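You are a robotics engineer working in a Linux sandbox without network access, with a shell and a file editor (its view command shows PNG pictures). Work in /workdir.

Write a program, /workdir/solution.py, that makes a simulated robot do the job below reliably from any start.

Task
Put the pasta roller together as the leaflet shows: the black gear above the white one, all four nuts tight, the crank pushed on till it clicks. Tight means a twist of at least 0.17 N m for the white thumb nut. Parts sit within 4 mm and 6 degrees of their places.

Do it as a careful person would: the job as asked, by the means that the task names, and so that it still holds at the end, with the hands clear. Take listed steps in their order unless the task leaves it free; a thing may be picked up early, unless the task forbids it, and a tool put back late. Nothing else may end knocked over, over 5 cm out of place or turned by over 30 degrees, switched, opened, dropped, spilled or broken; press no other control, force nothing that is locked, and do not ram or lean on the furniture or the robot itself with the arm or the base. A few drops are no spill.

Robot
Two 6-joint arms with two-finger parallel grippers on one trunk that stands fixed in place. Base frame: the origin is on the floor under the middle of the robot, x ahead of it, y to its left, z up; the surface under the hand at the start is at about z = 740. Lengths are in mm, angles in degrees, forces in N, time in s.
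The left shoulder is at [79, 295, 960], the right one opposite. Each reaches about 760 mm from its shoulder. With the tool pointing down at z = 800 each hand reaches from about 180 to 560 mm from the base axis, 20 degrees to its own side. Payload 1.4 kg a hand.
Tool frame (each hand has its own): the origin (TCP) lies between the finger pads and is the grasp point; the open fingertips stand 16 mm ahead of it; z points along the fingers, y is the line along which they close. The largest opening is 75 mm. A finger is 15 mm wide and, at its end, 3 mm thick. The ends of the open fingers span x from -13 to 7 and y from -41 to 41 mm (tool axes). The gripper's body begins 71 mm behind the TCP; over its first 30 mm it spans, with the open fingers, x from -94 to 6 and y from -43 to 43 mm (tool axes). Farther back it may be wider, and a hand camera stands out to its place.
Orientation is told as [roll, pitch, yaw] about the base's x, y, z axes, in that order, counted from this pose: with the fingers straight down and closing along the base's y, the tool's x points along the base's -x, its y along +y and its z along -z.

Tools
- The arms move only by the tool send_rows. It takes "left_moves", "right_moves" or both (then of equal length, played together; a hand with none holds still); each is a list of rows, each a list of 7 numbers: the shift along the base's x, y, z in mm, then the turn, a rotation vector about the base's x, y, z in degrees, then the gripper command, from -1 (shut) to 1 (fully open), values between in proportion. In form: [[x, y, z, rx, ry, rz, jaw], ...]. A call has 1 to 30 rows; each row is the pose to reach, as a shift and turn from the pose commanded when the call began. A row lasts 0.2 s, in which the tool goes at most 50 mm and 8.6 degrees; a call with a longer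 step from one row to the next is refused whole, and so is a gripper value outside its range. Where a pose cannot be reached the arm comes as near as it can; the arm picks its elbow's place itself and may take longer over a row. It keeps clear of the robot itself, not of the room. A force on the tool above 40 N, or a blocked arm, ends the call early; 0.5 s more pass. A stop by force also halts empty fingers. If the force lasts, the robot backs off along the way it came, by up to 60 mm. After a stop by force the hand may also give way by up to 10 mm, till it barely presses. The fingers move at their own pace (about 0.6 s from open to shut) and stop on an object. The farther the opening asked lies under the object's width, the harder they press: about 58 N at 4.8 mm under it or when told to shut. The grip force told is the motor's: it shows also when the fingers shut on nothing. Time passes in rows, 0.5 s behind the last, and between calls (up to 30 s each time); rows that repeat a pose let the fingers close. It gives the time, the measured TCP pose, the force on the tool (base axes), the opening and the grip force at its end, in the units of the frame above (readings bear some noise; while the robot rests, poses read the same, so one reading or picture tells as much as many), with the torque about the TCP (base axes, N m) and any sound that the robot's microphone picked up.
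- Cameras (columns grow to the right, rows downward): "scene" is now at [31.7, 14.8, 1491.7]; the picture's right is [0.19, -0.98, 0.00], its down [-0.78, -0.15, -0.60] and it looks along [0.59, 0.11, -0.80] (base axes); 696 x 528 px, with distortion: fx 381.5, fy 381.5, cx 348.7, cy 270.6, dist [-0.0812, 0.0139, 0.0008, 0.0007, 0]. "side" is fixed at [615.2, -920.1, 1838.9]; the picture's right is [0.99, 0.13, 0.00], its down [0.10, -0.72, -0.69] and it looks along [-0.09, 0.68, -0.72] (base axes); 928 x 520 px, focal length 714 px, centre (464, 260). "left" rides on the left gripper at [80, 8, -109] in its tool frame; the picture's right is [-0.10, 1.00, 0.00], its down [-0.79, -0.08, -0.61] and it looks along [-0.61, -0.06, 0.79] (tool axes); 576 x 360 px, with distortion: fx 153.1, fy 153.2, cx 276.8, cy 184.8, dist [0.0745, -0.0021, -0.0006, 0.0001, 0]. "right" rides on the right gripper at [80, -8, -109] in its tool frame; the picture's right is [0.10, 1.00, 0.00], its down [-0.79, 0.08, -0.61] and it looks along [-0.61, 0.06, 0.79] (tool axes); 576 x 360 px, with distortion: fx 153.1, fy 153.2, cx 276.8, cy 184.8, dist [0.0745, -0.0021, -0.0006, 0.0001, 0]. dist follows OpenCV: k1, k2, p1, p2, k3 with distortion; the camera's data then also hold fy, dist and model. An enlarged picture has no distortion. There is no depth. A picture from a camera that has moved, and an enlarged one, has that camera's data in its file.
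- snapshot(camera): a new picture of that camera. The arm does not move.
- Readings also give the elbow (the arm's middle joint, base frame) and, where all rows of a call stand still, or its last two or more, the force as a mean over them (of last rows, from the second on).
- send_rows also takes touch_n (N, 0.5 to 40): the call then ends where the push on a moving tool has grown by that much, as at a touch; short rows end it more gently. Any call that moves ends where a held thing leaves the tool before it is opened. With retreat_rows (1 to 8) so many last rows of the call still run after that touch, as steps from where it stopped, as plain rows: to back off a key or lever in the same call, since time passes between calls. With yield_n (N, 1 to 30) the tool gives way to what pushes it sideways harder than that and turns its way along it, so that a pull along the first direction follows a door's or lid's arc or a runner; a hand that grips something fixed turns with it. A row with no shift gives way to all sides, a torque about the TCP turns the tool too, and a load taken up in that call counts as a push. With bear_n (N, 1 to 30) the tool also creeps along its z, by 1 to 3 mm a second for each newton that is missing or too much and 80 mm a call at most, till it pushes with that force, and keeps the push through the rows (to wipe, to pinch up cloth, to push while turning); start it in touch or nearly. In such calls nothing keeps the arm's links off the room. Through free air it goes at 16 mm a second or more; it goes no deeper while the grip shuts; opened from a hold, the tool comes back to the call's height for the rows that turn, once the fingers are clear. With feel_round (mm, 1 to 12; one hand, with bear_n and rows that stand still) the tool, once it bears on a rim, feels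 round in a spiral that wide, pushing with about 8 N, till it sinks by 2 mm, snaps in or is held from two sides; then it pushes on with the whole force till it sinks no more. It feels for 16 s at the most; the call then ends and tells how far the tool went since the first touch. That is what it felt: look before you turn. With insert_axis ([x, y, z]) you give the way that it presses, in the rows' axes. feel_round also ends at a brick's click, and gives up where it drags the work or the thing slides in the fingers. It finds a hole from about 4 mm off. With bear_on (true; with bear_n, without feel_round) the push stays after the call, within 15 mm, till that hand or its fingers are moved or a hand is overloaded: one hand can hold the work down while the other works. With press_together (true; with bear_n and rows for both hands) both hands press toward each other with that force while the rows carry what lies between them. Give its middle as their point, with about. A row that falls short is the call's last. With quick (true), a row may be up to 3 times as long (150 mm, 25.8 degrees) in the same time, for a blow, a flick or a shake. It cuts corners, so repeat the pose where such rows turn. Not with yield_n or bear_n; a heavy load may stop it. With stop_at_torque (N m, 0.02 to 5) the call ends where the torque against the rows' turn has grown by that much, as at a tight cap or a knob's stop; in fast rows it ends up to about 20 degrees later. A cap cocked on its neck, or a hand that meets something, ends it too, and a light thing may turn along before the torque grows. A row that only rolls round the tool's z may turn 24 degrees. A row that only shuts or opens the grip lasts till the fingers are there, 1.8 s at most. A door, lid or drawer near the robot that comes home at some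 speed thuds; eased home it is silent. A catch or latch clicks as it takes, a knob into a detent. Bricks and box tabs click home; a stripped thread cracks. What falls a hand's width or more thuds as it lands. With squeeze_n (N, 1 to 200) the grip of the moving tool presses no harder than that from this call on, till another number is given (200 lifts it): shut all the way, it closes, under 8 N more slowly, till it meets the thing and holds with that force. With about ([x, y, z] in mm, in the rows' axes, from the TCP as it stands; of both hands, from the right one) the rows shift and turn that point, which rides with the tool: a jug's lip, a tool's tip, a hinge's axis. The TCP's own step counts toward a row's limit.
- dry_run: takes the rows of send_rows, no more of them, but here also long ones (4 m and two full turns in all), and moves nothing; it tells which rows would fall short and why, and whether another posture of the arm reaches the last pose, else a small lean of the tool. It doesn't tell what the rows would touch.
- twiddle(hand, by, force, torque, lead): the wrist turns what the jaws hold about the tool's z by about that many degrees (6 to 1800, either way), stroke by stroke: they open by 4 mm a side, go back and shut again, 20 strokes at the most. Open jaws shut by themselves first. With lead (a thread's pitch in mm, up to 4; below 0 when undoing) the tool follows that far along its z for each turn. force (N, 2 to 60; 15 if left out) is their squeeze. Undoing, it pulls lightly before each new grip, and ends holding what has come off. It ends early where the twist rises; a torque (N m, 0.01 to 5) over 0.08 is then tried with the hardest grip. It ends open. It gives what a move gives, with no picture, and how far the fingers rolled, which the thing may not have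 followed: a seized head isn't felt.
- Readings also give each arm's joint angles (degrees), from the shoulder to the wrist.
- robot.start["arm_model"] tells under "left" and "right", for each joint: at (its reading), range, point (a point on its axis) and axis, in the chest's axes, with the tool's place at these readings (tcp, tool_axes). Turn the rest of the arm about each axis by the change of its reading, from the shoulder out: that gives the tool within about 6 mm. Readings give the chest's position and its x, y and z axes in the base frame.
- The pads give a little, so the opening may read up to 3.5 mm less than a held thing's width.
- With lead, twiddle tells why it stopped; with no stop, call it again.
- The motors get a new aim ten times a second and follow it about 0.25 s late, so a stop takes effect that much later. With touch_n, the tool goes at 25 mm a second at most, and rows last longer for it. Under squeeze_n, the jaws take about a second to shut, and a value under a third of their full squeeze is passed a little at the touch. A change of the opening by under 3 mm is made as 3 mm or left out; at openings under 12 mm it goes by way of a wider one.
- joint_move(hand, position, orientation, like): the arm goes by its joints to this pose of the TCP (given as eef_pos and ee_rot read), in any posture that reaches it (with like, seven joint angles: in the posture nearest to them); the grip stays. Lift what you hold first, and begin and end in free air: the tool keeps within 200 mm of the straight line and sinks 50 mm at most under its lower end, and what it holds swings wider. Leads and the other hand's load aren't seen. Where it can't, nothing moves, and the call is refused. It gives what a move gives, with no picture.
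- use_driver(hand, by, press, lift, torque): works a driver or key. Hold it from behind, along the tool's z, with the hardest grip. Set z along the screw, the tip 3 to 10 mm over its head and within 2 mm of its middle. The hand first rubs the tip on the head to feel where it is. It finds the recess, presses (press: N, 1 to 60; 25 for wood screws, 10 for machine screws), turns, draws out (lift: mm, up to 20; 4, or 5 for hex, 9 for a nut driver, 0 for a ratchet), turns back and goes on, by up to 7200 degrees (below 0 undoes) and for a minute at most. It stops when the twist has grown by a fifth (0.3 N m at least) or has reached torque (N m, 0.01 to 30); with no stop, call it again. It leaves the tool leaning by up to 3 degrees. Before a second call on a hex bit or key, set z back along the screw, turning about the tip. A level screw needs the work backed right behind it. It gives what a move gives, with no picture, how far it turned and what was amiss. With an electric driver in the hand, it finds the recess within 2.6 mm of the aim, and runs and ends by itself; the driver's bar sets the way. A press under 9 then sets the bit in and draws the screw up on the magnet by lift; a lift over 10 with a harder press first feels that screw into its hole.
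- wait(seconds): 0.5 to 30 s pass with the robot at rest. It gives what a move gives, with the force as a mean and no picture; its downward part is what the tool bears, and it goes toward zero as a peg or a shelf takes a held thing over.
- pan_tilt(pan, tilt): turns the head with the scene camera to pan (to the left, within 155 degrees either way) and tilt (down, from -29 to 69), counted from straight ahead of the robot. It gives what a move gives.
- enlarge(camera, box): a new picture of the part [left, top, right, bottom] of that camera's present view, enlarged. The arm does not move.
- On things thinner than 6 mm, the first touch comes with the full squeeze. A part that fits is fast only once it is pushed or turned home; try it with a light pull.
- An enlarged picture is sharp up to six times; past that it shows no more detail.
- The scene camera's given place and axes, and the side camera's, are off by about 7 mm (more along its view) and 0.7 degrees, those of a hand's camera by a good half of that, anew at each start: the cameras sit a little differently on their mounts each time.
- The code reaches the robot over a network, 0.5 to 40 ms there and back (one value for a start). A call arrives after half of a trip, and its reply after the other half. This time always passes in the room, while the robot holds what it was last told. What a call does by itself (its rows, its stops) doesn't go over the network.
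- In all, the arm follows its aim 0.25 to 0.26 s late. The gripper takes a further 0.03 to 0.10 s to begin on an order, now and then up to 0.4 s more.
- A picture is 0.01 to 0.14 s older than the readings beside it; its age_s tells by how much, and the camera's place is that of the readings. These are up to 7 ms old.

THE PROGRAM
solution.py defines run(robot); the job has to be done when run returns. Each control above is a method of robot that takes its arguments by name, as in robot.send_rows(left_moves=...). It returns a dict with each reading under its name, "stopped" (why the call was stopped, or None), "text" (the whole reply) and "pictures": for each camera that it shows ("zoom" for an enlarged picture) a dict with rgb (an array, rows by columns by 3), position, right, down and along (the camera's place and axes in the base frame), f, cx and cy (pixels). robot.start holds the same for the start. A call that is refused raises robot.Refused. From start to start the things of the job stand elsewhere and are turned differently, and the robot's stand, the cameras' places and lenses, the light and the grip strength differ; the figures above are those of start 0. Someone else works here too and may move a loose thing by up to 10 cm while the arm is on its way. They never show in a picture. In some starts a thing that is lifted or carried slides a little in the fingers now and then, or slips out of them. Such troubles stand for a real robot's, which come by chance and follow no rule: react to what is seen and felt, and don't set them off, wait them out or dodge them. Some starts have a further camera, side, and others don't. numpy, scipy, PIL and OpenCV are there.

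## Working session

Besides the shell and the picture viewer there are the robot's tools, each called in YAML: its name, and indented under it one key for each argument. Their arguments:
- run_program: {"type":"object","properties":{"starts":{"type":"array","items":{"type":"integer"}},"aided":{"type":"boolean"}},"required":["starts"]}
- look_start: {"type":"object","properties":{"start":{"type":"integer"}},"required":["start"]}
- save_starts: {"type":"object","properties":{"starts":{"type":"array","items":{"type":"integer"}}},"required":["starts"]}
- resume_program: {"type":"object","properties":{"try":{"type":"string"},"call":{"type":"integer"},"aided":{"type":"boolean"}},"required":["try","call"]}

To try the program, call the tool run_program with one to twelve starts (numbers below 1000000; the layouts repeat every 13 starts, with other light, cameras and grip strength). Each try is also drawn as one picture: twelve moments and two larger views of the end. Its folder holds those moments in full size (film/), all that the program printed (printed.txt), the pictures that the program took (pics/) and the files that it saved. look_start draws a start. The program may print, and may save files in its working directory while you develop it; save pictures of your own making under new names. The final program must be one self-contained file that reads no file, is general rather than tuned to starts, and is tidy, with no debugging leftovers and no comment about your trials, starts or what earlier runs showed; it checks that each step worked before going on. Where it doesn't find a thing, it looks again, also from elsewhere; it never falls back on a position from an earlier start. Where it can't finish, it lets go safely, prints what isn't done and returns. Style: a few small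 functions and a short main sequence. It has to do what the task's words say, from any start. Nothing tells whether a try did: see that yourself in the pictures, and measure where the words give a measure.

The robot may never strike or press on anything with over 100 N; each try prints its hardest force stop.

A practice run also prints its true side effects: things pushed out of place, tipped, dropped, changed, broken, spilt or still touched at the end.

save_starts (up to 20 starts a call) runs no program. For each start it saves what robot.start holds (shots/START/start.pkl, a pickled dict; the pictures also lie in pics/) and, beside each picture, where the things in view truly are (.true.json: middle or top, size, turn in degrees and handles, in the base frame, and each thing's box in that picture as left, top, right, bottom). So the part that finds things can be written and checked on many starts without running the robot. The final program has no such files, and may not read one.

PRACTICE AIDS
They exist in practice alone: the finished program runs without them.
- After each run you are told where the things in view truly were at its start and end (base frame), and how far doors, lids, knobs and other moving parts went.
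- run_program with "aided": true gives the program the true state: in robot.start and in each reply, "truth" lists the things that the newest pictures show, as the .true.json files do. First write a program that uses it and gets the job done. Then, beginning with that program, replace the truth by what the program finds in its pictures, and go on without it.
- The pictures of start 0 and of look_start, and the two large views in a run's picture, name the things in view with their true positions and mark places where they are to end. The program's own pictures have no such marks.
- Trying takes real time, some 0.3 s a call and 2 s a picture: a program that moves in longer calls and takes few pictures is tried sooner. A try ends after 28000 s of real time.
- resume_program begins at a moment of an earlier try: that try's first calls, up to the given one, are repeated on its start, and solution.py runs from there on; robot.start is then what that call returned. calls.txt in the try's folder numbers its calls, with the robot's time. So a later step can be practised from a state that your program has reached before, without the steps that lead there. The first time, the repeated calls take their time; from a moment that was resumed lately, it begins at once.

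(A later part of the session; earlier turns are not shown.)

```bash
cd /workdir && cat src/d_vision.py src/e_bench.py
```

```text
# ---------------------------------------------------------------- fitting shapes to pictures

def camera_pose(picture):
    u, _, v = np.linalg.svd(np.c_[picture["right"], picture["down"], picture["along"]])
    return pose(picture["position"], u @ v)


class View:
    """A picture, and the body that is its camera."""

    def __init__(self, picture, camera):
        self.camera, self.f, self.centre = camera, picture["f"], np.array([picture["cx"], picture["cy"]])
        self.image = cv2.GaussianBlur(np.asarray(picture["rgb"], np.float32), (0, 0), 0.8)
        self.size, self.told = np.array(self.image.shape[1::-1]), camera_pose(picture)

    def project(self, points):
        local = apply(inverse(self.camera.pose), points)
        return local[..., :2] / np.maximum(local[..., 2:], 1) * self.f + self.centre

    def enlarged(self, robot, points, border):
        """A new, enlarged view of these points."""
        pixels = np.clip(self.project(points), self.centre - 0.9 * self.f, self.centre + 0.9 * self.f)
        middle, half = (pixels.min(0) + pixels.max(0)) / 2, ((np.ptp(pixels, axis=0) / 2 + border) / self.size).max() * self.size
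        box = np.clip([middle - half, middle + half], 0, self.size)
        reply = robot.enlarge(camera=self.camera.name, box=box.astype(int).ravel().tolist())
        return View(reply["pictures"]["zoom"], self.camera)

    def scale(self, point):
        """Pixels to a mm."""
        return self.f / length(point - self.camera.pose[:3, 3])

    def shows(self, points):
        pixels = self.project(points)
        return ((pixels > 4) & (pixels < self.size - 5)).all(-1)

    def hidden(self, points, body, margin):
        """Which of the points this body hides."""
        box, pixels = self.project(body.vertices), self.project(points)
        near = np.flatnonzero(((pixels > box.min(0) - 10) & (pixels < box.max(0) + 10)).all(1))
        result = np.zeros(len(points), bool)
        if len(near):
            eye = apply(inverse(body.pose), self.camera.pose[:3, 3])
            sight = apply(inverse(body.pose), points[near]) - eye
            result[near] = body.shape.cast(eye, unit(sight), margin)[0] < length(sight) - 3 * max(margin, 0)
        return result

    def sample(self, pixels):
        flat = pixels.reshape(len(pixels), -1, 2).astype(np.float32)
        values = cv2.remap(self.image, flat, None, cv2.INTER_LINEAR, borderMode=cv2.BORDER_REPLICATE)
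        return values.reshape(*pixels.shape[:-1], 3)

    @cached_property
    def edge_maps(self):
        """For eight directions, how surely a sharp edge across that direction lies at each pixel."""
        image = cv2.GaussianBlur(self.image, (0, 0), 0.9)
        gx, gy = cv2.Sobel(image, -1, 1, 0, scale=0.125), cv2.Sobel(image, -1, 0, 1, scale=0.125)
        xx, xy, yy = (gx * gx).sum(2), (gx * gy).sum(2), (gy * gy).sum(2)
        shading = sum(np.square(cv2.GaussianBlur(slope, (0, 0), 2.5)).sum(2) for slope in (gx, gy))
        sharp = np.maximum(np.sqrt(xx + yy) - np.sqrt(shading), 0) ** 2
        return np.square([np.maximum((xx - yy) * cos + 2 * xy * sin, 0) / (xx + yy + 1) * sharp / (sharp + 3)
                          for cos, sin, _ in spokes(Z, 8).astype(np.float32)])


def widened(maps, slack):
    """Edge maps that also take an edge so many pixels away."""
    disc = cv2.getStructuringElement(cv2.MORPH_ELLIPSE, (2 * int(0.6 * slack) + 1,) * 2)
    return np.array([cv2.GaussianBlur(cv2.dilate(edges, disc), (0, 0), max(1.2, 0.6 * slack)) for edges in maps])


class Outline:
    """The edges of one body that show in one view, and the edges found near them in the picture."""

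    def __init__(self, view, body, others=()):
        self.view, self.body = view, body
        eye = apply(inverse(body.pose), view.camera.pose[:3, 3])
        points, directions = body.shape.edges(eye)
        world = apply(body.pose, points)
        sideways = np.cross(unit(points - eye), directions)
        index = np.flatnonzero(view.shows(world) & (length(sideways) > 0.25))
        for other in dict.fromkeys([body, *others]):
            index = index[~view.hidden(world[index], other, 0.5 if other.shape in FINGERS and other != body else -0.1)]
        sight = points[index] - eye
        beside = unit(sideways[index]) * np.maximum(0.3, 1.2 * length(sight) / view.f)[:, None]
        (near, face), (far, other_face) = (body.shape.cast(eye, unit(sight + way * beside)) for way in SIGNS)
        hole = body.shape.samples[index, 7] > 0
        crease = hole | (((face * other_face).sum(1) < 0.75) & (np.minimum(near, far) < np.inf))
        self.outer = (np.isinf(near + far) | hole)[crease]
        self.index = index[crease]
        self.points, self.directions = points[self.index], directions[self.index]

    def pixels(self, ahead=0.0):
        return self.view.project(apply(self.body.pose, self.points + ahead * self.directions))

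    def aim(self):
        """Notes where each sample lies in the picture, and which way its edge runs."""
        self.origins = self.pixels()
        self.tangents = unit(self.pixels(0.1) - self.origins)
        self.normals = self.tangents[:, ::-1] * [1, -1]
        self.bins = np.round(np.arctan2(self.normals[:, 1], self.normals[:, 0]) / np.pi * 8).astype(int) % 8
        return self

    def search(self, reach):
        """Lists the picture's edges across each sample, up to reach pixels away."""
        self.aim()
        steps = np.arange(-int(reach) - 2, int(reach) + 3)
        grid = (self.origins[:, None, None] + steps[:, None, None] * self.normals[:, None, None]
                + np.array([-3, -1.5, 0, 1.5, 3])[:, None] * self.tangents[:, None, None])
        profile = self.view.sample(grid).mean(2)
        slope = length(profile[:, 2:] - profile[:, :-2]) / 2
        before, here, after = slope[:, :-2], slope[:, 1:-1], slope[:, 2:]
        peak = (here > before) & (here >= after) & (here > 2.0)
        self.offsets = steps[2:-2] + peak * 0.5 * (before - after) / np.minimum(before + after - 2 * here, -1e-6)
        self.strengths = peak * here

    def travel(self):
        """How far each sample has moved across its edge since it was noted."""
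        return ((self.pixels() - self.origins) * self.normals).sum(1)

    def match(self, spread):
        """Distance of each sample from its likeliest edge, and the weight of that match."""
        gaps = self.travel()[:, None] - self.offsets
        best = np.arange(len(gaps)), (self.strengths * np.exp(-0.5 * (gaps / max(spread, 1.5)) ** 2)).argmax(1)
        trust = np.where(self.outer | (spread < 2), 1, 0.15) * np.exp(-0.5 * (gaps[best] / spread) ** 2)
        return gaps[best], trust * self.strengths[best] ** 2 / (self.strengths[best] ** 2 + 16)

    def gradients(self):
        """The samples in the room, and the change of each gap as its sample moves."""
        world, camera = apply(self.body.pose, self.points), self.view.camera.pose
        local = apply(inverse(camera), world)
        inward = -(self.normals * local[:, :2]).sum(1) / local[:, 2]
        return world, np.c_[self.normals, inward] * (self.view.f / local[:, 2:]) @ camera[:3, :3].T

    def jacobian(self, bodies):
        """The change of each gap as each of these bodies is nudged."""
        world, gradient = self.gradients()
        blocks = []
        for body in bodies:
            axes = (self.body.rides_on(body) - self.view.camera.rides_on(body)) * body.pose[:3, :3]
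            blocks += [gradient @ axes, np.radians(np.cross(world - body.pose[:3, 3], gradient)) @ axes]
        return np.hstack(blocks)


def outlines(view, bodies, others):
    found = [Outline(view, body, others) for body in bodies if view.shows(apply(body.pose, body.shape.skin)).any()]
    return [outline for outline in found if len(outline.points) > 3]


def leeway(spreads, body=None, pivot=None):
    """The covariance of a body's pose that may shift and turn so much: by its own axes, or by those of a pivot."""
    to_body = pose() if body is None else inverse(body.pose) @ pivot
    carry = block_diag(to_body[:3, :3], to_body[:3, :3])
    carry[:3, 3:] = np.radians(np.cross(to_body[:3, 3], to_body[:3, :3], axis=0))
    return carry @ np.diag(np.square(spreads)) @ carry.T


def lying(body, shift, spin, uneven=0.0):
    """The leeway of a body that lies on something level, or on something uneven by so many mm."""
    lean = 0.02 + uneven / 3
    return leeway([shift, shift, 0.05 + uneven / 2, lean, lean, spin], body, pose(body.middle))


class Fit:
    """Moves the loose bodies, each within its leeway, till the seen bodies match the views."""

    def __init__(self, views, seen, loose, others=()):
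        self.views, self.seen, self.others = views, seen, [*seen, *others]
        self.loose, self.priors = list(loose), [body.local for body in loose]
        self.stiffness = block_diag(*[np.linalg.inv(spread) for spread in loose.values()])
        self.trace()

    def trace(self):
        self.outlines = [outline for view in self.views for outline in outlines(view, self.seen, self.others)]

    def step(self, matches, noise):
        drift = np.concatenate([difference(prior, body.local) for prior, body in zip(self.priors, self.loose)])
        self.hessian, slope = self.stiffness, self.stiffness @ drift
        for outline, gaps, weights in matches:
            jacobian = outline.jacobian(self.loose)
            weighted = jacobian.T * weights / noise ** 2
            self.hessian, slope = self.hessian + weighted @ jacobian, slope + weighted @ gaps
        for body, change in zip(self.loose, np.linalg.solve(self.hessian, -slope).reshape(-1, 6)):
            body.local = nudged(body.local, change)

    def refine(self, spreads=(5, 3, 1.8, 1.0)):
        for spread in spreads:
            for outline in self.outlines:
                outline.search(2.5 * spread + 2)
            for _ in range(3):
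                self.step([(o, *o.match(spread)) for o in self.outlines], 1.5 * spread)
        return self

    def score(self, body=None):
        """The share of the edge samples that lie on an edge of the picture."""
        weights = np.concatenate([np.zeros(5)] + [o.match(1.0)[1] for o in self.outlines if body in (None, o.body)])
        return weights.mean()

    def likely_moves(self):
        """Shifts and turns in the picture that lay the outlines on its edges, told as each sample's travel."""
        origins, normals, bins = (np.concatenate([getattr(o.aim(), name) for o in self.outlines])
                                  for name in ("origins", "normals", "bins"))
        view, swirl = self.views[0], (origins - origins.mean(0))[:, ::-1] * [1, -1]
        swirl /= length(swirl).mean()
        moves = np.c_[(swirl * normals).sum(1), normals[:, ::-1]]
        gains = np.linalg.pinv(moves) @ np.vstack([outline.jacobian(self.loose) for outline in self.outlines])
        twist, *shifts = 2.5 * np.sqrt(np.diag(gains @ np.linalg.inv(self.stiffness) @ gains.T))
        reach = int(np.clip(max(shifts), 8, 110))
        slack = max(2, reach // 25)
        maps = np.pad(widened(view.edge_maps, slack), ((0, 0), (reach, reach), (reach, reach)), constant_values=0.1)
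        twists = np.linspace(-twist, twist, 2 * int(min(twist / slack / 1.5, 4)) + 3)
        votes, some = np.zeros((len(twists), 2 * reach + 1, 2 * reach + 1), np.float32), slice(0, None, len(bins) // 300 + 1)
        for twist, tally in zip(twists, votes):
            for (u, v), k in zip(np.clip(origins + twist * swirl, 0, view.size - 1)[some].round().astype(int), bins[some]):
                tally += maps[k, v:v + 2 * reach + 1, u:u + 2 * reach + 1]
        likeliest = [(twists[k], v - reach, u - reach) for k, v, u in peaks(votes, (3, 7, 7), 4)]
        return [moves @ move for move in [*likeliest, *(likeliest[0] + 6 * spokes(X, 4))]]

    def seek(self):
        """Tries the likeliest moves, and keeps the one that ends best."""
        begin, results = [body.local for body in self.loose], []
        for travel in self.likely_moves() if self.outlines else ():
            self.restore(begin)
            wanted = np.split(travel, np.cumsum([len(outline.aim().points) for outline in self.outlines]))
            for _ in range(2):
                self.step([(o, o.travel() - way, np.ones(len(way))) for o, way in zip(self.outlines, wanted)], 30)
            results.append((self.refine((3.5, 2, 1.2)).score(), [body.local for body in self.loose]))
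        self.restore(max(results, key=lambda result: result[0], default=(0, begin))[1])
        self.trace()
        return self.refine((2, 1))

    def restore(self, poses):
        for body, at in zip(self.loose, poses):
            body.local = at


def peaks(votes, apart, count):
    """Where the votes are highest, best first."""
    places = np.argwhere((votes >= maximum_filter(votes, apart)) & (votes > 0.62 * votes.max()))
    return places[np.argsort(-votes[tuple(places.T)])[:count]]


def known_edges(view, things):
    """For eight directions, where in the view the edges of these things run."""
    marks = np.zeros((8, *view.size[::-1]), np.uint8)
    for outline in outlines(view, things, things):
        ends = (outline.pixels(way * outline.body.shape.step).round().astype(int).tolist() for way in SIGNS)
        for k, a, b in zip(outline.aim().bins, *ends):
            cv2.line(marks[k], a, b, 1, 6)
    return marks | np.roll(marks, 1, axis=0) | np.roll(marks, -1, axis=0)


def guesses(view, centre, reach, known, shape, stances, count):
    """The poses, each a stance moved to within reach of the centre, at which a shape best meets unknown edges."""
    step = max(1.2, np.sqrt(np.sort(shape.half)[1:].prod()) / 12)
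    size, corner = int(2 * reach / step), centre - reach * (X + Y)
    maps = widened(view.edge_maps * (1 - np.float32(0.85) * known), step * view.scale(centre))
    lens = np.c_[view.f * X, view.f * Y, [*view.centre, 1]] @ inverse(view.camera.pose)[:3]
    votes = np.zeros((len(stances), size, size), np.float32)
    for stance, tally in zip(stances, votes):
        outline = Outline(view, Body(shape, pose(centre) @ stance)).aim()
        weights = np.cumsum(1 + 2.0 * outline.outer)
        for k in np.searchsorted(weights, np.linspace(0, weights[-1], 60)) if len(weights) else ():
            grid_to_picture = lens @ np.c_[[step, 0, 0, 0], [0, step, 0, 0], [*corner + apply(stance, outline.points[k]), 1]]
            tally += cv2.warpPerspective(maps[outline.bins[k]], grid_to_picture, (size, size),
                                         flags=cv2.INTER_NEAREST | cv2.WARP_INVERSE_MAP)
    return [pose(corner + step * (i * X + j * Y)) @ stances[k] for k, j, i in peaks(votes, (3, 9, 9), count)]


# ---------------------------------------------------------------- the bench, as the head's camera sees it

CRADLE = 4.5  # by how much their cradle raises the rollers
GROUNDS = ("frame", "mat")  # the things that others lie on
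PLACES = [(x, y) for x in (590, 310) for y in (400, 130, -140, -340, 600)]
Area = namedtuple("Area", "view centre reach")


def around(centre, reach):
    return centre + list(product((-reach, reach), (-reach, reach), (0, 70)))


def stance(shape, rest, spin):
    """The pose of a shape that lies in this way with its middle over the origin."""
    at = turned(spin * Z) @ turned(rest) @ pose(-shape.middle)
    return pose(-apply(at, shape.vertices)[:, 2].min() * Z) @ at


def lain(body, floor):
    """The pose of a body once it has come to lie flat on the floor."""
    up = max([*body.pose[:3, :3].T, *-body.pose[:3, :3].T], key=lambda axis: axis[2])
    at = pose(body.middle) @ turned(np.degrees(np.cross(up, Z))) @ pose(-body.middle) @ body.pose
    return pose((floor - apply(at, body.shape.vertices)[:, 2].min()) * Z) @ at


def looks_red(view, body, others=()):
    insides = apply(body.pose, np.vstack([(corners + corners.mean(0)) / 2 for corners in body.shape.corners]))
    red, green, blue = view.sample(view.project(insides)).T
    shown = ~np.any([view.hidden(insides, other, 0) for other in others], axis=0)
    return np.sum(np.sign(red - np.maximum(1.6 * green, 3.5 * green - 2.5 * blue)) * shown) > 0


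def colours_match(view, body):
    """Whether only the frame is red, and a roller shows teeth of its colour at the right end."""
    if "roller" not in body.name:
        return body.name == "frame" or not looks_red(view, body)
    rings = [apply(body.pose, x * X + 17 * spokes(X, 80)) for x in (-100, 0, 100)]
    gear, drum, bare = (np.log(view.sample(view.project(ring)).sum(1) + 30) for ring in rings)
    toothed = np.percentile(np.abs(np.diff(gear)), 65) > 1.3 * np.percentile(np.abs(np.diff(bare)), 65)
    return toothed and (np.median(gear) < np.median(drum) - 0.5) == ("black" in body.name)


class Bench:
    """The things on the table."""

    def __init__(self, robot):
        robot.pan_tilt(pan=10, tilt=55)
        picture = robot.snapshot(camera="scene")["pictures"]["scene"]
        self.robot, self.things, self.doubted = robot, [], []
        self.whole = View(picture, Body(None, camera_pose(picture), name="scene"))

    def all(self, name):
        return [thing for thing in self.things if thing.name == name]

    def floor(self, point):
        """The height of the table, the mat or the machine below this point."""
        supports = [thing for thing in self.things if thing.name in GROUNDS or thing.carrier in self.things]
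        falls = [thing.shape.cast(apply(inverse(thing.pose), point), -thing.pose[2:3, :3])[0][0] for thing in supports]
        return max([TABLE_Z] + [point[2] - fall for fall in falls])

    def footing(self, body):
        """The points of the floor below a thing's four corners."""
        corners = apply(body.pose, body.shape.middle + 1.05 * body.shape.half * list(product(SIGNS, repeat=3)))
        return np.array([[x, y, TABLE_Z if body.name in GROUNDS else self.floor([x, y, z + 12])]
                         for x, y, z in sorted(corners, key=Z.dot)[:4]])

    def leeway(self, body, shift, spin):
        return lying(body, shift, spin, min(np.ptp(self.footing(body)[:, 2]), 10))

    def area(self, place, reach, height=4):
        """A view of what lies so high over the table around a place."""
        centre = np.array([*place[:2], TABLE_Z + height])
        return Area(self.whole.enlarged(self.robot, around(centre, reach + 30), 0), centre, reach)

    def placings(self, view, name, at):
        """How a thing that shows at this pose may truly lie: flat, or leaning over an edge."""
        body = Body(KINDS[name].shape, at, name=name)
        sight, foot = body.middle - view.camera.pose[:3, 3], body.vertices[:, 2].min()
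        floor = TABLE_Z if name in GROUNDS else self.floor([*body.middle[:2], foot + 15]) + CRADLE * ("roller" in name)
        body.local = pose(sight / sight[2] * (floor - foot)) @ at
        footing = self.footing(body)
        if not 2 < np.ptp(footing[:, 2]) < 25:
            return [body]
        normal = np.linalg.svd(footing - footing.mean(0))[2][2]
        middle = body.middle + sight / sight[2] * (footing[:, 2].mean() - floor)
        lean = pose(middle, turn(np.degrees(np.cross(Z, normal / normal[2])))) @ pose(-body.middle)
        return [body, Body(body.shape, lean @ body.pose, name=name)]

    def candidate(self, view, body, known):
        """Fits a thing to the view; gives how well it shows by edges of its own, and the thing."""
        fit = Fit([view], [body], {body: self.leeway(body, 4, 2.5)}, self.things).seek()
        if not (fit.outlines and colours_match(view, body)):
            return 0, body
        outline, = fit.outlines
        u, v = np.clip(outline.origins, 0, view.size - 1).astype(int).T
        own = np.sum(1 - known[outline.bins, v, u]) / max(len(Outline(view, body).points), 1)
        doubts = sum(thing.name == body.name and length(thing.middle - body.middle) < 6 for thing in self.doubted)
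        return fit.score() * min(1, own / 0.7) * view.shows(body.vertices).mean() - 0.1 * max(doubts - 1, 0), body

    def find(self, name, areas, least, toppled=False):
        """Adds the missing things of a kind that show at least so well in these areas."""
        kind, candidates, found = KINDS[name], [], []
        rests = kind.rests if toppled else [UPRIGHT]
        stances = [stance(kind.shape, rest, spin) for rest in rests for spin in range(0, kind.rests[rest], 6)]
        for area in areas:
            known = known_edges(area.view, self.things)
            poses = guesses(*area, known, kind.shape, stances, 6 if name in GROUNDS else 20)
            candidates += [self.candidate(area.view, body, known) for at in poses for body in self.placings(area.view, name, at)]
        for score, body in sorted(candidates, key=lambda candidate: -candidate[0]):
            rivals = [thing for thing in self.things if (thing.name in GROUNDS if name in GROUNDS else thing.name != "mat")]
            apart = all(length(body.middle - rival.middle) > 1.5 * body.shape.half[:2].min() for rival in rivals)
            if name in self.missing() and score > least and apart and clearance([body], rivals) > -2:
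                found.append(body)
                self.things.append(body)
        return found

    def missing(self):
        return [name for name, kind in KINDS.items() if len(self.all(name)) < kind.count]

    def survey(self):
        """Finds the frame and the mats, sets the camera right by them, and then finds the parts."""
        self.things.clear()
        overview, areas = self.whole.enlarged(self.robot, list(product((250, 750), (-400, 650), [TABLE_Z])), 0), []
        for name in GROUNDS:
            found = self.find(name, [Area(overview, np.array([500, y, TABLE_Z]), 200) for y in (-170, 130, 430)], 0.45)
            if not found:
                raise Setback(f"no {name} to be seen")
            areas += [self.area(thing.middle, 145) for thing in found]
            loose = {self.whole.camera: leeway([5, 5, 10, 0.7, 0.7, 0.7]), **{t: lying(t, 30, 5) for t in self.things}}
            Fit([area.view for area in areas], self.things, loose).refine((8, 5, 3, 1.8, 1.0))
        self.complete(areas[1:])

    def complete(self, areas, toppled=False):
        """Looks for the missing things in these areas, and then all over the table and on top of the machine.
        Those that show best are taken first."""
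        for least in (0.7, 0.6, 0.52):
            if least < 0.6 and self.missing():
                areas = [self.area(place, 150) for place in PLACES] + [self.area(frame.middle, 110, 88) for frame in self.all("frame")]
            for name in self.missing():
                self.find(name, areas, least, toppled)

    def find_again(self, thing):
        """Looks for a large thing around the place where it was last."""
        self.things.remove(thing)
        for body in self.find(thing.name, [self.area(thing.middle, 170, 0)], 0.45):
            thing.local = min([body.pose @ turned(twin) for twin in HALF_TURNS], key=lambda twin: stride(twin, thing.pose))
            self.things.remove(body)
        self.things.append(thing)

    def review(self, doubtful):
        """Looks whether the loose things still lie where they did, and for those that do not."""
        areas = []
        for thing in [thing for thing in self.things if not thing.carrier]:
            if all(length((thing.middle - area.centre)[:2]) > 130 for area in areas):
                areas.append(self.area(thing.middle, 145))
            nearest = min(areas, key=lambda area: length(thing.middle - area.centre))
            gone = Fit([nearest.view], [thing], {thing: self.leeway(thing, 3, 2)}, self.things).seek().score() < 0.5
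            if thing.name not in GROUNDS and (gone or thing is doubtful):
                self.things.remove(thing)
                self.doubted += [thing] * (thing is doubtful)
            elif gone:
                self.find_again(thing)
        self.complete(areas, toppled=True)
```

```bash
cd /workdir && cat src/f_arm.py src/g_plan.py
```

```text
# ---------------------------------------------------------------- an arm

STIFFNESS = np.radians([80e3, 80e3, 80e3, 10e3, 10e3, 10e3])  # of the joints, in N mm for a degree
TRAIL = np.array([0.22, 0.12, 0.15, 0.3, 0.35, 0.4])  # how far friction holds each joint back
LOADED = np.array([0, 2.5, 2.5, 0.3, 0.3, 0])  # and how much more under the arm's weight, as N at the tool
PLAY = np.array([0.13, 0.03, 0.03, 0, 0, 0])
SAG = 12  # how far a hand may dip under its way
TIGHT = 0.4  # N m as the wrist reads them: the twist that the nuts need, and the joints' own friction on top
# How far off the readings may be: at the joints, at the shoulder, at the tool, and at the tool in one posture alone
MISREADINGS = np.repeat([4, 15, 1.3, 3, 0.4, 1.2, 0.25], [6, 3, 3, 3, 3, 3, 3])


class Arm:
    """Keeps track of where a hand truly is, and takes it to true poses in spite of its soft joints."""

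    def __init__(self, robot, name, side):
        self.robot, self.name, self.side, self.shoulder = robot, name, side, pose((60, 300 * side, 960))
        self.rest = self.mirrored((45, -2, 100, 82, 0, 0))
        self.errors, self.doubt = np.zeros(24), np.diag(MISREADINGS ** 2)
        self.friction, self.sides, self.jaw = np.ones(6), np.zeros(6), 75
        self.tool, self.held, self.heard = Body(None, pose()), None, ""
        self.aim = self.read = self.reading(robot.start)
        self.note(robot.start)
        picture = robot.start["pictures"][name]
        self.mount = inverse(self.shoulder @ chain(self.read)[0]) @ camera_pose(picture)
        self.whole = View(picture, Body(None, self.mount, self.tool, name))

    def mirrored(self, q):
        """This arm's counterpart of the left arm's joint angles."""
        return np.multiply(q, [self.side, 1.0, 1, 1, self.side, self.side])

    def reading(self, reply):
        axes = Rotation.from_euler("xyz", reply[self.name + "_ee_rot"], degrees=True).as_matrix() @ DOWN
        return joints_for(inverse(self.shoulder) @ pose(reply[self.name + "_eef_pos"], axes))

    def note(self, reply):
        self.reply, self.width = reply, reply[self.name + "_grip_width"]
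        self.note_joints(self.reading(reply))

    def note_joints(self, read):
        kept = np.repeat([1, np.exp(-np.abs(read - self.read).sum() / 100 - 0.005)], [18, 6])
        self.errors, self.doubt = self.errors * kept, self.doubt * np.outer(kept, kept) + np.diag(MISREADINGS ** 2 * (1 - kept ** 2))
        self.read, self.q = read, read - PLAY * self.sides
        self.tool.local = self.tool_at(self.q)

    def see(self, points):
        """An enlarged view from the hand, once the arm has stopped swaying."""
        self.note(self.robot.wait(seconds=0.5))
        return self.whole.enlarged(self.robot, points, 35)

    def tool_at(self, q, change=0):
        joints, shoulder, tool, here = (self.errors + change).reshape(4, 6)
        return nudged(nudged(nudged(self.shoulder, shoulder) @ chain(q + joints)[0], tool), here)

    def joints_at(self, tools):
        joints, shoulder, tool, here = self.errors.reshape(4, 6)
        return joints_for(inverse(nudged(self.shoulder, shoulder)) @ tools @ inverse(nudged(nudged(pose(), tool), here))) - joints

    def locate(self, view, seen, loose):
        """Corrects the hand's pose by a view of things, if the first of them shows well."""
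        expected = self.tool.pose
        slopes = np.array([difference(expected, self.tool_at(self.q, 0.1 * change)) / 0.1 for change in np.eye(24)]).T
        spread = slopes @ self.doubt @ slopes.T
        fit = Fit([view], seen, {self.tool: spread, **loose}, [b for b in self.bodies() if b.shape is not CAMERA_MOUNT]).seek()
        if fit.score(seen[0]) < 0.4:
            fit.restore(fit.priors)
            raise Setback(f"the {seen[0].name} does not show where it was")
        gain = self.doubt @ slopes.T @ np.linalg.inv(spread)
        self.errors = self.errors + gain @ difference(expected, self.tool.pose)
        self.doubt = self.doubt - gain @ (spread - np.linalg.inv(fit.hessian)[:6, :6]) @ gain.T
        self.errors[18:] += difference(self.tool_at(self.q), self.tool.pose)

    def measure_hold(self, view, others):
        """Finds how the held part sits between the fingers, also if it has slid."""
        part, begin, results = self.held, self.held.local, []
        for spreads, handicap in (([1, 0.5, 2, 1.2, 3, 1], 0), ([5, 0.5, 6, 1.2, 10, 1], 0.08)):
            part.local = begin
            fit = Fit([view], [part], {part: leeway(spreads, part, self.tool.pose)}, others + self.bodies()[:3]).seek()
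            results.append((fit.score() - handicap, part.local))
        score, part.local = max(results, key=lambda result: result[0])
        if score < 0.35:
            part.local = begin
            raise Setback(f"the {part.name} does not show in the hand")

    def bodies(self, tool=None):
        """The hand and what it holds, as they are or would be at this pose."""
        carrier = self.tool if tool is None else Body(None, tool)
        return hand_bodies(carrier, self.width) + ([Body(self.held.shape, self.held.local, carrier)] if self.held else [])

    def send(self, aims, **options):
        """Commands these joint angles, one for a row."""
        for first in range(0, len(aims), 30):
            begin, *stops = [chain(aim)[0] for aim in [self.aim, *aims[first:first + 30]]]
            rows = [np.r_[at[:3, 3] - begin[:3, 3], turn_of(at @ inverse(begin)), self.jaw / 37.5 - 1].tolist() for at in stops]
            self.note(self.robot.send_rows(**{self.name + "_moves": rows}, **options))
            self.heard += self.reply["text"].partition("heard:")[2].partition("\n")[0]
            self.aim, stopped = aims[first + len(rows) - 1], self.reply["stopped"]
            if stopped:
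                self.aim = self.read
                raise Setback(stopped)
            if "out of reach" in self.reply["text"]:
                self.take_up()
                raise Setback("a pose was out of reach")

    def take_up(self):
        """Makes the pose that is read the commanded one."""
        with suppress(self.robot.Refused):
            reply = self.robot.joint_move(hand=self.name, position=self.reply[self.name + "_eef_pos"],
                                          orientation=self.reply[self.name + "_ee_rot"])
            self.aim = self.read
            self.note(reply)

    def strain(self, q, force):
        """By how much the joints give way under a force at the tool."""
        tool, points, axes = chain(q + self.errors[:6])
        return np.cross(axes, tool[:3, 3] - points) @ force / STIFFNESS

    def play(self, stops, push=0 * Z, **options):
        """Goes through these joint angles, one for a row, and pushes on what it meets with this force."""
        aims, limit = [self.aim], 145 if options.get("quick") else 48
        pushes = np.broadcast_to(push + (KINDS[self.held.name].weight if self.held else 0) * Z, (len(stops), 3))
        for before, q, force in zip([self.q, *stops], stops, pushes):
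            self.sides = np.clip(self.sides + (q - before) / 0.1, -1, 1)
            trail = self.friction * (TRAIL + LOADED * np.abs(self.strain(q, Z)))
            aim = np.clip(q + (trail + PLAY) * self.sides + self.strain(q, force), *JOINT_RANGE)
            aims += list(np.linspace(aims[-1], aim, int(stride(chain(aims[-1])[0], chain(aim)[0]) / limit) + 2)[1:])
        self.send(aims[1:], **options)
        if not (self.held or push.any() or options) and len(stops) > 3:
            steady = (stops[-1] - stops[-4]) * self.sides > 1
            self.friction = np.clip(self.friction + 0.25 * steady * np.clip((stops[-1] - self.q) * self.sides / trail, -0.6, 0.6), 0.5, 2)

    def follow(self, *legs, pace=42, ease=2.5, **options):
        """Goes along lists of joint angles, at a pace in mm for a row, easing in and out of each over so many rows."""
        stops = [self.q]
        for leg in legs:
            way = np.clip([stops[-1], *leg], *JOINT_RANGE)
            tools = [chain(q)[0] for q in way]
            gone = np.cumsum([0] + [max(stride(a, b), 5 * swing, 1e-6) for a, b, swing in zip(tools, tools[1:], np.abs(np.diff(way, axis=0)).max(1))])
            count = int(gone[-1] / pace + min(ease, gone[-1] / 2, np.sqrt(gone[-1])) + 1)
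            speeds = np.minimum(np.minimum(np.arange(count) + 1, np.arange(count)[::-1] + 0.6), ease)
            stops += list(np.transpose([np.interp(np.cumsum(speeds) / speeds.sum() * gone[-1], gone, angles) for angles in way.T]))
        self.play(stops[1:], **options)

    def glide(self, *tools, **options):
        """Goes straight from pose to pose."""
        self.follow(*[self.joints_at(np.array(between(a, b, 10))) for a, b in zip([self.tool.pose, *tools], tools)], **options)

    def descend(self, over, tool):
        """Comes down on a pose, and again with a better aim if the hand stops beside it."""
        aim = tool
        for _ in range(3):
            self.glide(over, aim, pace=20)
            miss = (tool - self.tool.pose)[:3, 3]
            if length(miss @ tool[:3, :3] / [3, 3, 1.8]) < 1:
                return
            aim = pose(0.8 * np.clip(miss, -4, 4)) @ aim
            over = pose(12 * unit((over - tool)[:3, 3])) @ aim

    def travel(self, goal, things):
        """Goes to these joint angles, over whatever is in the way."""
        obstacles = FURNITURE + [thing for thing in things if thing is not self.held]
        for level in range(TABLE_Z + 30, TABLE_Z + 300, 20):
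            up, over = (raised(q, level - self.tool_at(q)[2, 3]) for q in (self.q, goal))
            way = np.linspace(up, over, int(np.abs(over - up).sum() / 6) + 2)
            if all(clearance(self.bodies(pose(-SAG * Z) @ self.tool_at(q)), obstacles) > 14 for q in way):
                break
        self.follow(np.linspace(self.q, up, 4), way, np.linspace(over, goal, 4), pace=60 if self.held else 80, ease=4.5, quick=True)

    def grip(self, width, **options):
        self.jaw = min(width, 75)
        self.send([self.aim], **options)

    def twist(self, stroke):
        """Grips a nut, turns it along these poses and lets go; tells whether it is tight."""
        way, tight = self.joints_at(stroke), False
        self.follow(way[np.abs(way[:, 5] - self.q[5]).argmin()::-1], pace=135, quick=True)
        self.grip(0, squeeze_n=45)
        if not 19 < self.width < 27:
            raise Setback("the fingers missed the nut")
        with suppress(Setback):
            self.follow(way[1:], pace=135, quick=True, push=-2 * Z, stop_at_torque=TIGHT)
        if self.reply["stopped"] or self.reply[self.name + "_moment"][2] > TIGHT / 2:
            self.grip(0)
            tight = self.resists()
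            self.relax()
        self.grip(35)
        return tight

    def resists(self):
        """Whether what the fingers hold stands a tight twist, put on in small steps."""
        begin = self.tool.pose
        for angle in range(6, 25, 6):
            log('TWIST', angle, self.reply[self.name + "_moment"][2], '%.1f %.1f' % (self.read[5], self.aim[5]), self.width)
            if self.reply[self.name + "_moment"][2] < TIGHT:
                with suppress(Setback):
                    self.play([self.joints_at(begin @ turned(angle * Z))])
        return self.reply[self.name + "_moment"][2] >= TIGHT

    def relax(self):
        """Stops pushing."""
        count = int(stride(chain(self.aim)[0], chain(self.read)[0]) / 22) + 1
        self.send([self.read + (self.aim - self.read) * (k / count) ** 2 for k in reversed(range(count))])

    def prepare(self):
        """Goes out of the head's view, and learns from the fingers' outlines where the hand's camera sits."""
        self.take_up()
        self.travel(self.rest, [])
        view = self.see(apply(self.tool.pose, [(-10, -55, -35), (-10, 55, -35), (0, 0, 10)]))
        Fit([view], self.bodies()[:2], {view.camera: leeway([3.5, 3.5, 4.5, 0.35, 0.35, 0.35])}).seek()


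# ---------------------------------------------------------------- choosing how to take a part

TIP = 16  # how far the fingertips stand ahead of the grasp point
LEANS = range(-30, 31, 6)
SPOTS = [np.array([x, y, TABLE_Z]) for x, y in [(310, -320), (310, -210), (290, -100), (320, 300), (320, 400), (310, 500)]]
Grip = namedtuple("Grip", "tool depth width cost")  # the tool's pose in the part's axes, and how far below the top it is
Move = namedtuple("Move", "part arm grip goal cost")


def tilt_of(tools):
    return np.degrees(np.arccos(np.clip(-tools[..., 2, 2], -1, 1)))


def opening(width, taking):
    return min(width + (14 + 0.2 * width if taking else 6), 75)


def grips(part, pinches, leans=(0,), most_tilt=52):
    """The ways to take a part from above, with the fingertips clear of what it lies on."""
    floor, top, found = part.vertices[:, 2].min() + 1.5, part.vertices[:, 2].max() - 4, []
    for (rank, (middle, axis, width)), way, roll in product(enumerate(pinches), SIGNS, range(-174, 181, 6)):
        ahead = turn(roll * axis) @ unit(np.cross(axis, np.cross(axis, Z + 1e-6 * X)))
        square = pose(middle, np.c_[np.cross(way * axis, ahead), way * axis, ahead])
        for lean in leans if tilt_of(part.pose @ square) < most_tilt else ():
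            tool = square @ turned(lean * X)
            at = part.pose @ tool
            spread, shut = (apply(at, list(product((-3, 7), (-half, half), [TIP])))[:, 2] for half in (width / 2 + 8, width / 2))
            least, most = max((spread.min() - floor) / at[2, 2], 0), (shut.max() - top) / at[2, 2]
            found += [Grip(tool @ pose(-back * Z), max(top - at[2, 3] - back, 0), width, 0.5 * tilt_of(at) + rank + 2 * abs(lean) + 0.4 * back)
                      for back in np.arange(least, min(max(least, 12) + 0.1, most), 4) if tilt_of(at) < most_tilt]
    return found


def reach_cost(arm, tools):
    """How awkward these poses are for an arm; infinite where it can't reach them."""
    q = arm.joints_at(tools)
    spare = np.minimum(q - JOINT_RANGE[0], JOINT_RANGE[1] - q) - [0, 0, 7, 1, 1, 1]
    cost = np.maximum(1 - spare / [10, 10, 25, 5, 10, 8], 0) @ [10, 10, 16, 8, 10, 8]
    return np.where(spare.min(-1) < 0, np.inf, cost)


def move_costs(arms, at, ways, goals, entry):
    """For each arm, goal and grip, how awkward it is to bring a part from this pose down into the goal."""
    tools = np.array([grip.tool for grip in ways])
    takes, puts = at @ tools, np.array(goals)[:, None] @ tools
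    plain = [grip.cost for grip in ways] + 0.7 * tilt_of(puts)
    ends = np.array([takes, takes @ [pose(-(30 + grip.depth) * Z) for grip in ways]]), np.array([puts, pose(entry + 15 * unit(entry)) @ puts])
    return np.array([plain + sum(reach_cost(arm, end).max(0) for end in ends) for arm in arms])


def best_move(arms, part, ways, goals, things, entry=Z):
    """The least awkward way to bring a part to one of the goals, with room for the hand; None if there is none."""
    if not (ways and goals):
        return None
    costs, best, least = move_costs(arms, part.pose, ways, goals, entry), None, np.inf
    others = FURNITURE + [thing for thing in things if thing is not part]

    @lru_cache(None)
    def room(k, goal=None):
        at = part.pose if goal is None else goals[goal]
        hand = hand_bodies(Body(None, at @ ways[k].tool), opening(ways[k].width, goal is None))
        return min(clearance(hand, others), clearance(hand if goal is None else hand[2:], [Body(part.shape, at)]))

    for index in np.argsort(costs, axis=None)[:3000]:
        arm, goal, k = np.unravel_index(index, costs.shape)
        if costs.flat[index] >= least:
            break
        if room(k) > 0.8 and room(k, goal) > 0.8:
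            cost = costs.flat[index] + 1.5 * max(5 - room(k), 5 - room(k, goal), 0)
            if cost < least:
                best, least = Move(part, arms[arm], ways[k], goals[goal], cost), cost
    return best


def fitting_grips(part):
    return grips(part, KINDS[part.name].pinches, most_tilt=3 if part.name == "nut" else 52)


def direct_move(arms, part, goals, things, entry):
    """The way to take a part straight to its place, if there is one."""
    return best_move(arms, part, fitting_grips(part), goals, things, entry)


def free_stands(part, rests, others):
    """The part as it would lie in these ways on the free spots."""
    stands = [Body(part.shape, pose(spot) @ stance(part.shape, rest, spin), name=part.name)
              for spot, rest, spin in product(SPOTS, rests, range(0, 360, 30))]
    return [stand for stand in stands if clearance([stand], others) > 15]


def handier_move(arms, part, goals, things, entry):
    """A good way to set a part down on a free spot from where it can be taken straight to its place."""
    kind, others, moves = KINDS[part.name], [thing for thing in things if thing is not part], {}
    rest = max((twin for twin in kind.twins if tuple(twin) in kind.rests), key=lambda twin: turn(twin)[2] @ part.pose[2, :3])
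    ways, stands = grips(part, kind.pinches, LEANS), free_stands(part, [rest], others)
    if not (ways and stands):
        return None
    onward_ways = fitting_grips(stands[0])
    hopes = move_costs(arms, part.pose, ways, [stand.pose for stand in stands], Z).min((0, 2))
    hopes += [move_costs(arms, stand.pose, onward_ways, goals, entry).min() + length(stand.middle - part.middle) / 25 for stand in stands]
    for k in np.argsort(hopes):
        if hopes[k] < np.inf and len(moves) < 3 and (move := best_move(arms, part, ways, [stands[k].pose], things)) \
                and (onward := best_move(arms, stands[k], onward_ways, goals, others, entry)):
            moves[move.cost + onward.cost] = move
    return moves[min(moves)] if moves else None


def righting_move(arms, part, things):
    """A way to lay a part on its side, if it is upside down."""
    rests = [(90, 0, 0), (-90, 0, 0)] if part.pose[2, 2] < -0.5 and (90, 0, 0) in KINDS[part.name].rests else []
    stands = free_stands(part, rests, [thing for thing in things if thing is not part])
    return best_move(arms, part, grips(part, KINDS[part.name].pinches), [stand.pose for stand in stands], things)


def rake_pose(arm, part):
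    """The tool's pose with the fingertips behind a part, and the direction in which they stand from it."""
    sides = np.r_[part.pose[:3, :3].T, -part.pose[:3, :3].T] * (X + Y)
    outward = unit(max(sides, key=(part.middle - arm.shoulder[:3, 3]).dot))
    sideways, depth, height = np.cross(Z, outward), np.ptp(part.vertices @ outward), np.ptp(part.vertices[:, 2])
    for tilt in range(10, 51, 4):
        axes = turn(-tilt * sideways) @ np.c_[-outward, sideways, -Z]
        tips = part.middle + (depth / 2 + height * np.tan(np.radians(tilt)) + 5) * outward + (1.5 - height / 2) * Z
        tool = pose(tips, axes) @ pose((-7, 0, -TIP))
        if reach_cost(arm, tool) < 8:
            return tool, outward
    raise Setback(f"the {part.name} is out of reach")


def rake_pull(arm, part, outward, things):
    """The shift that brings a part within easy reach, as far as the way is free."""
    others, pull = [thing for thing in things if thing is not part and thing.name != "mat"], 0 * Z
    while length((part.middle + pull - arm.shoulder[:3, 3])[:2]) > 505 and length(pull) < 130 \
            and clearance([Body(part.shape, pose(pull - 5 * outward) @ part.pose)], others) > min(15, clearance([part], others) - 2):
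        pull = pull - 5 * outward
    return pull
```

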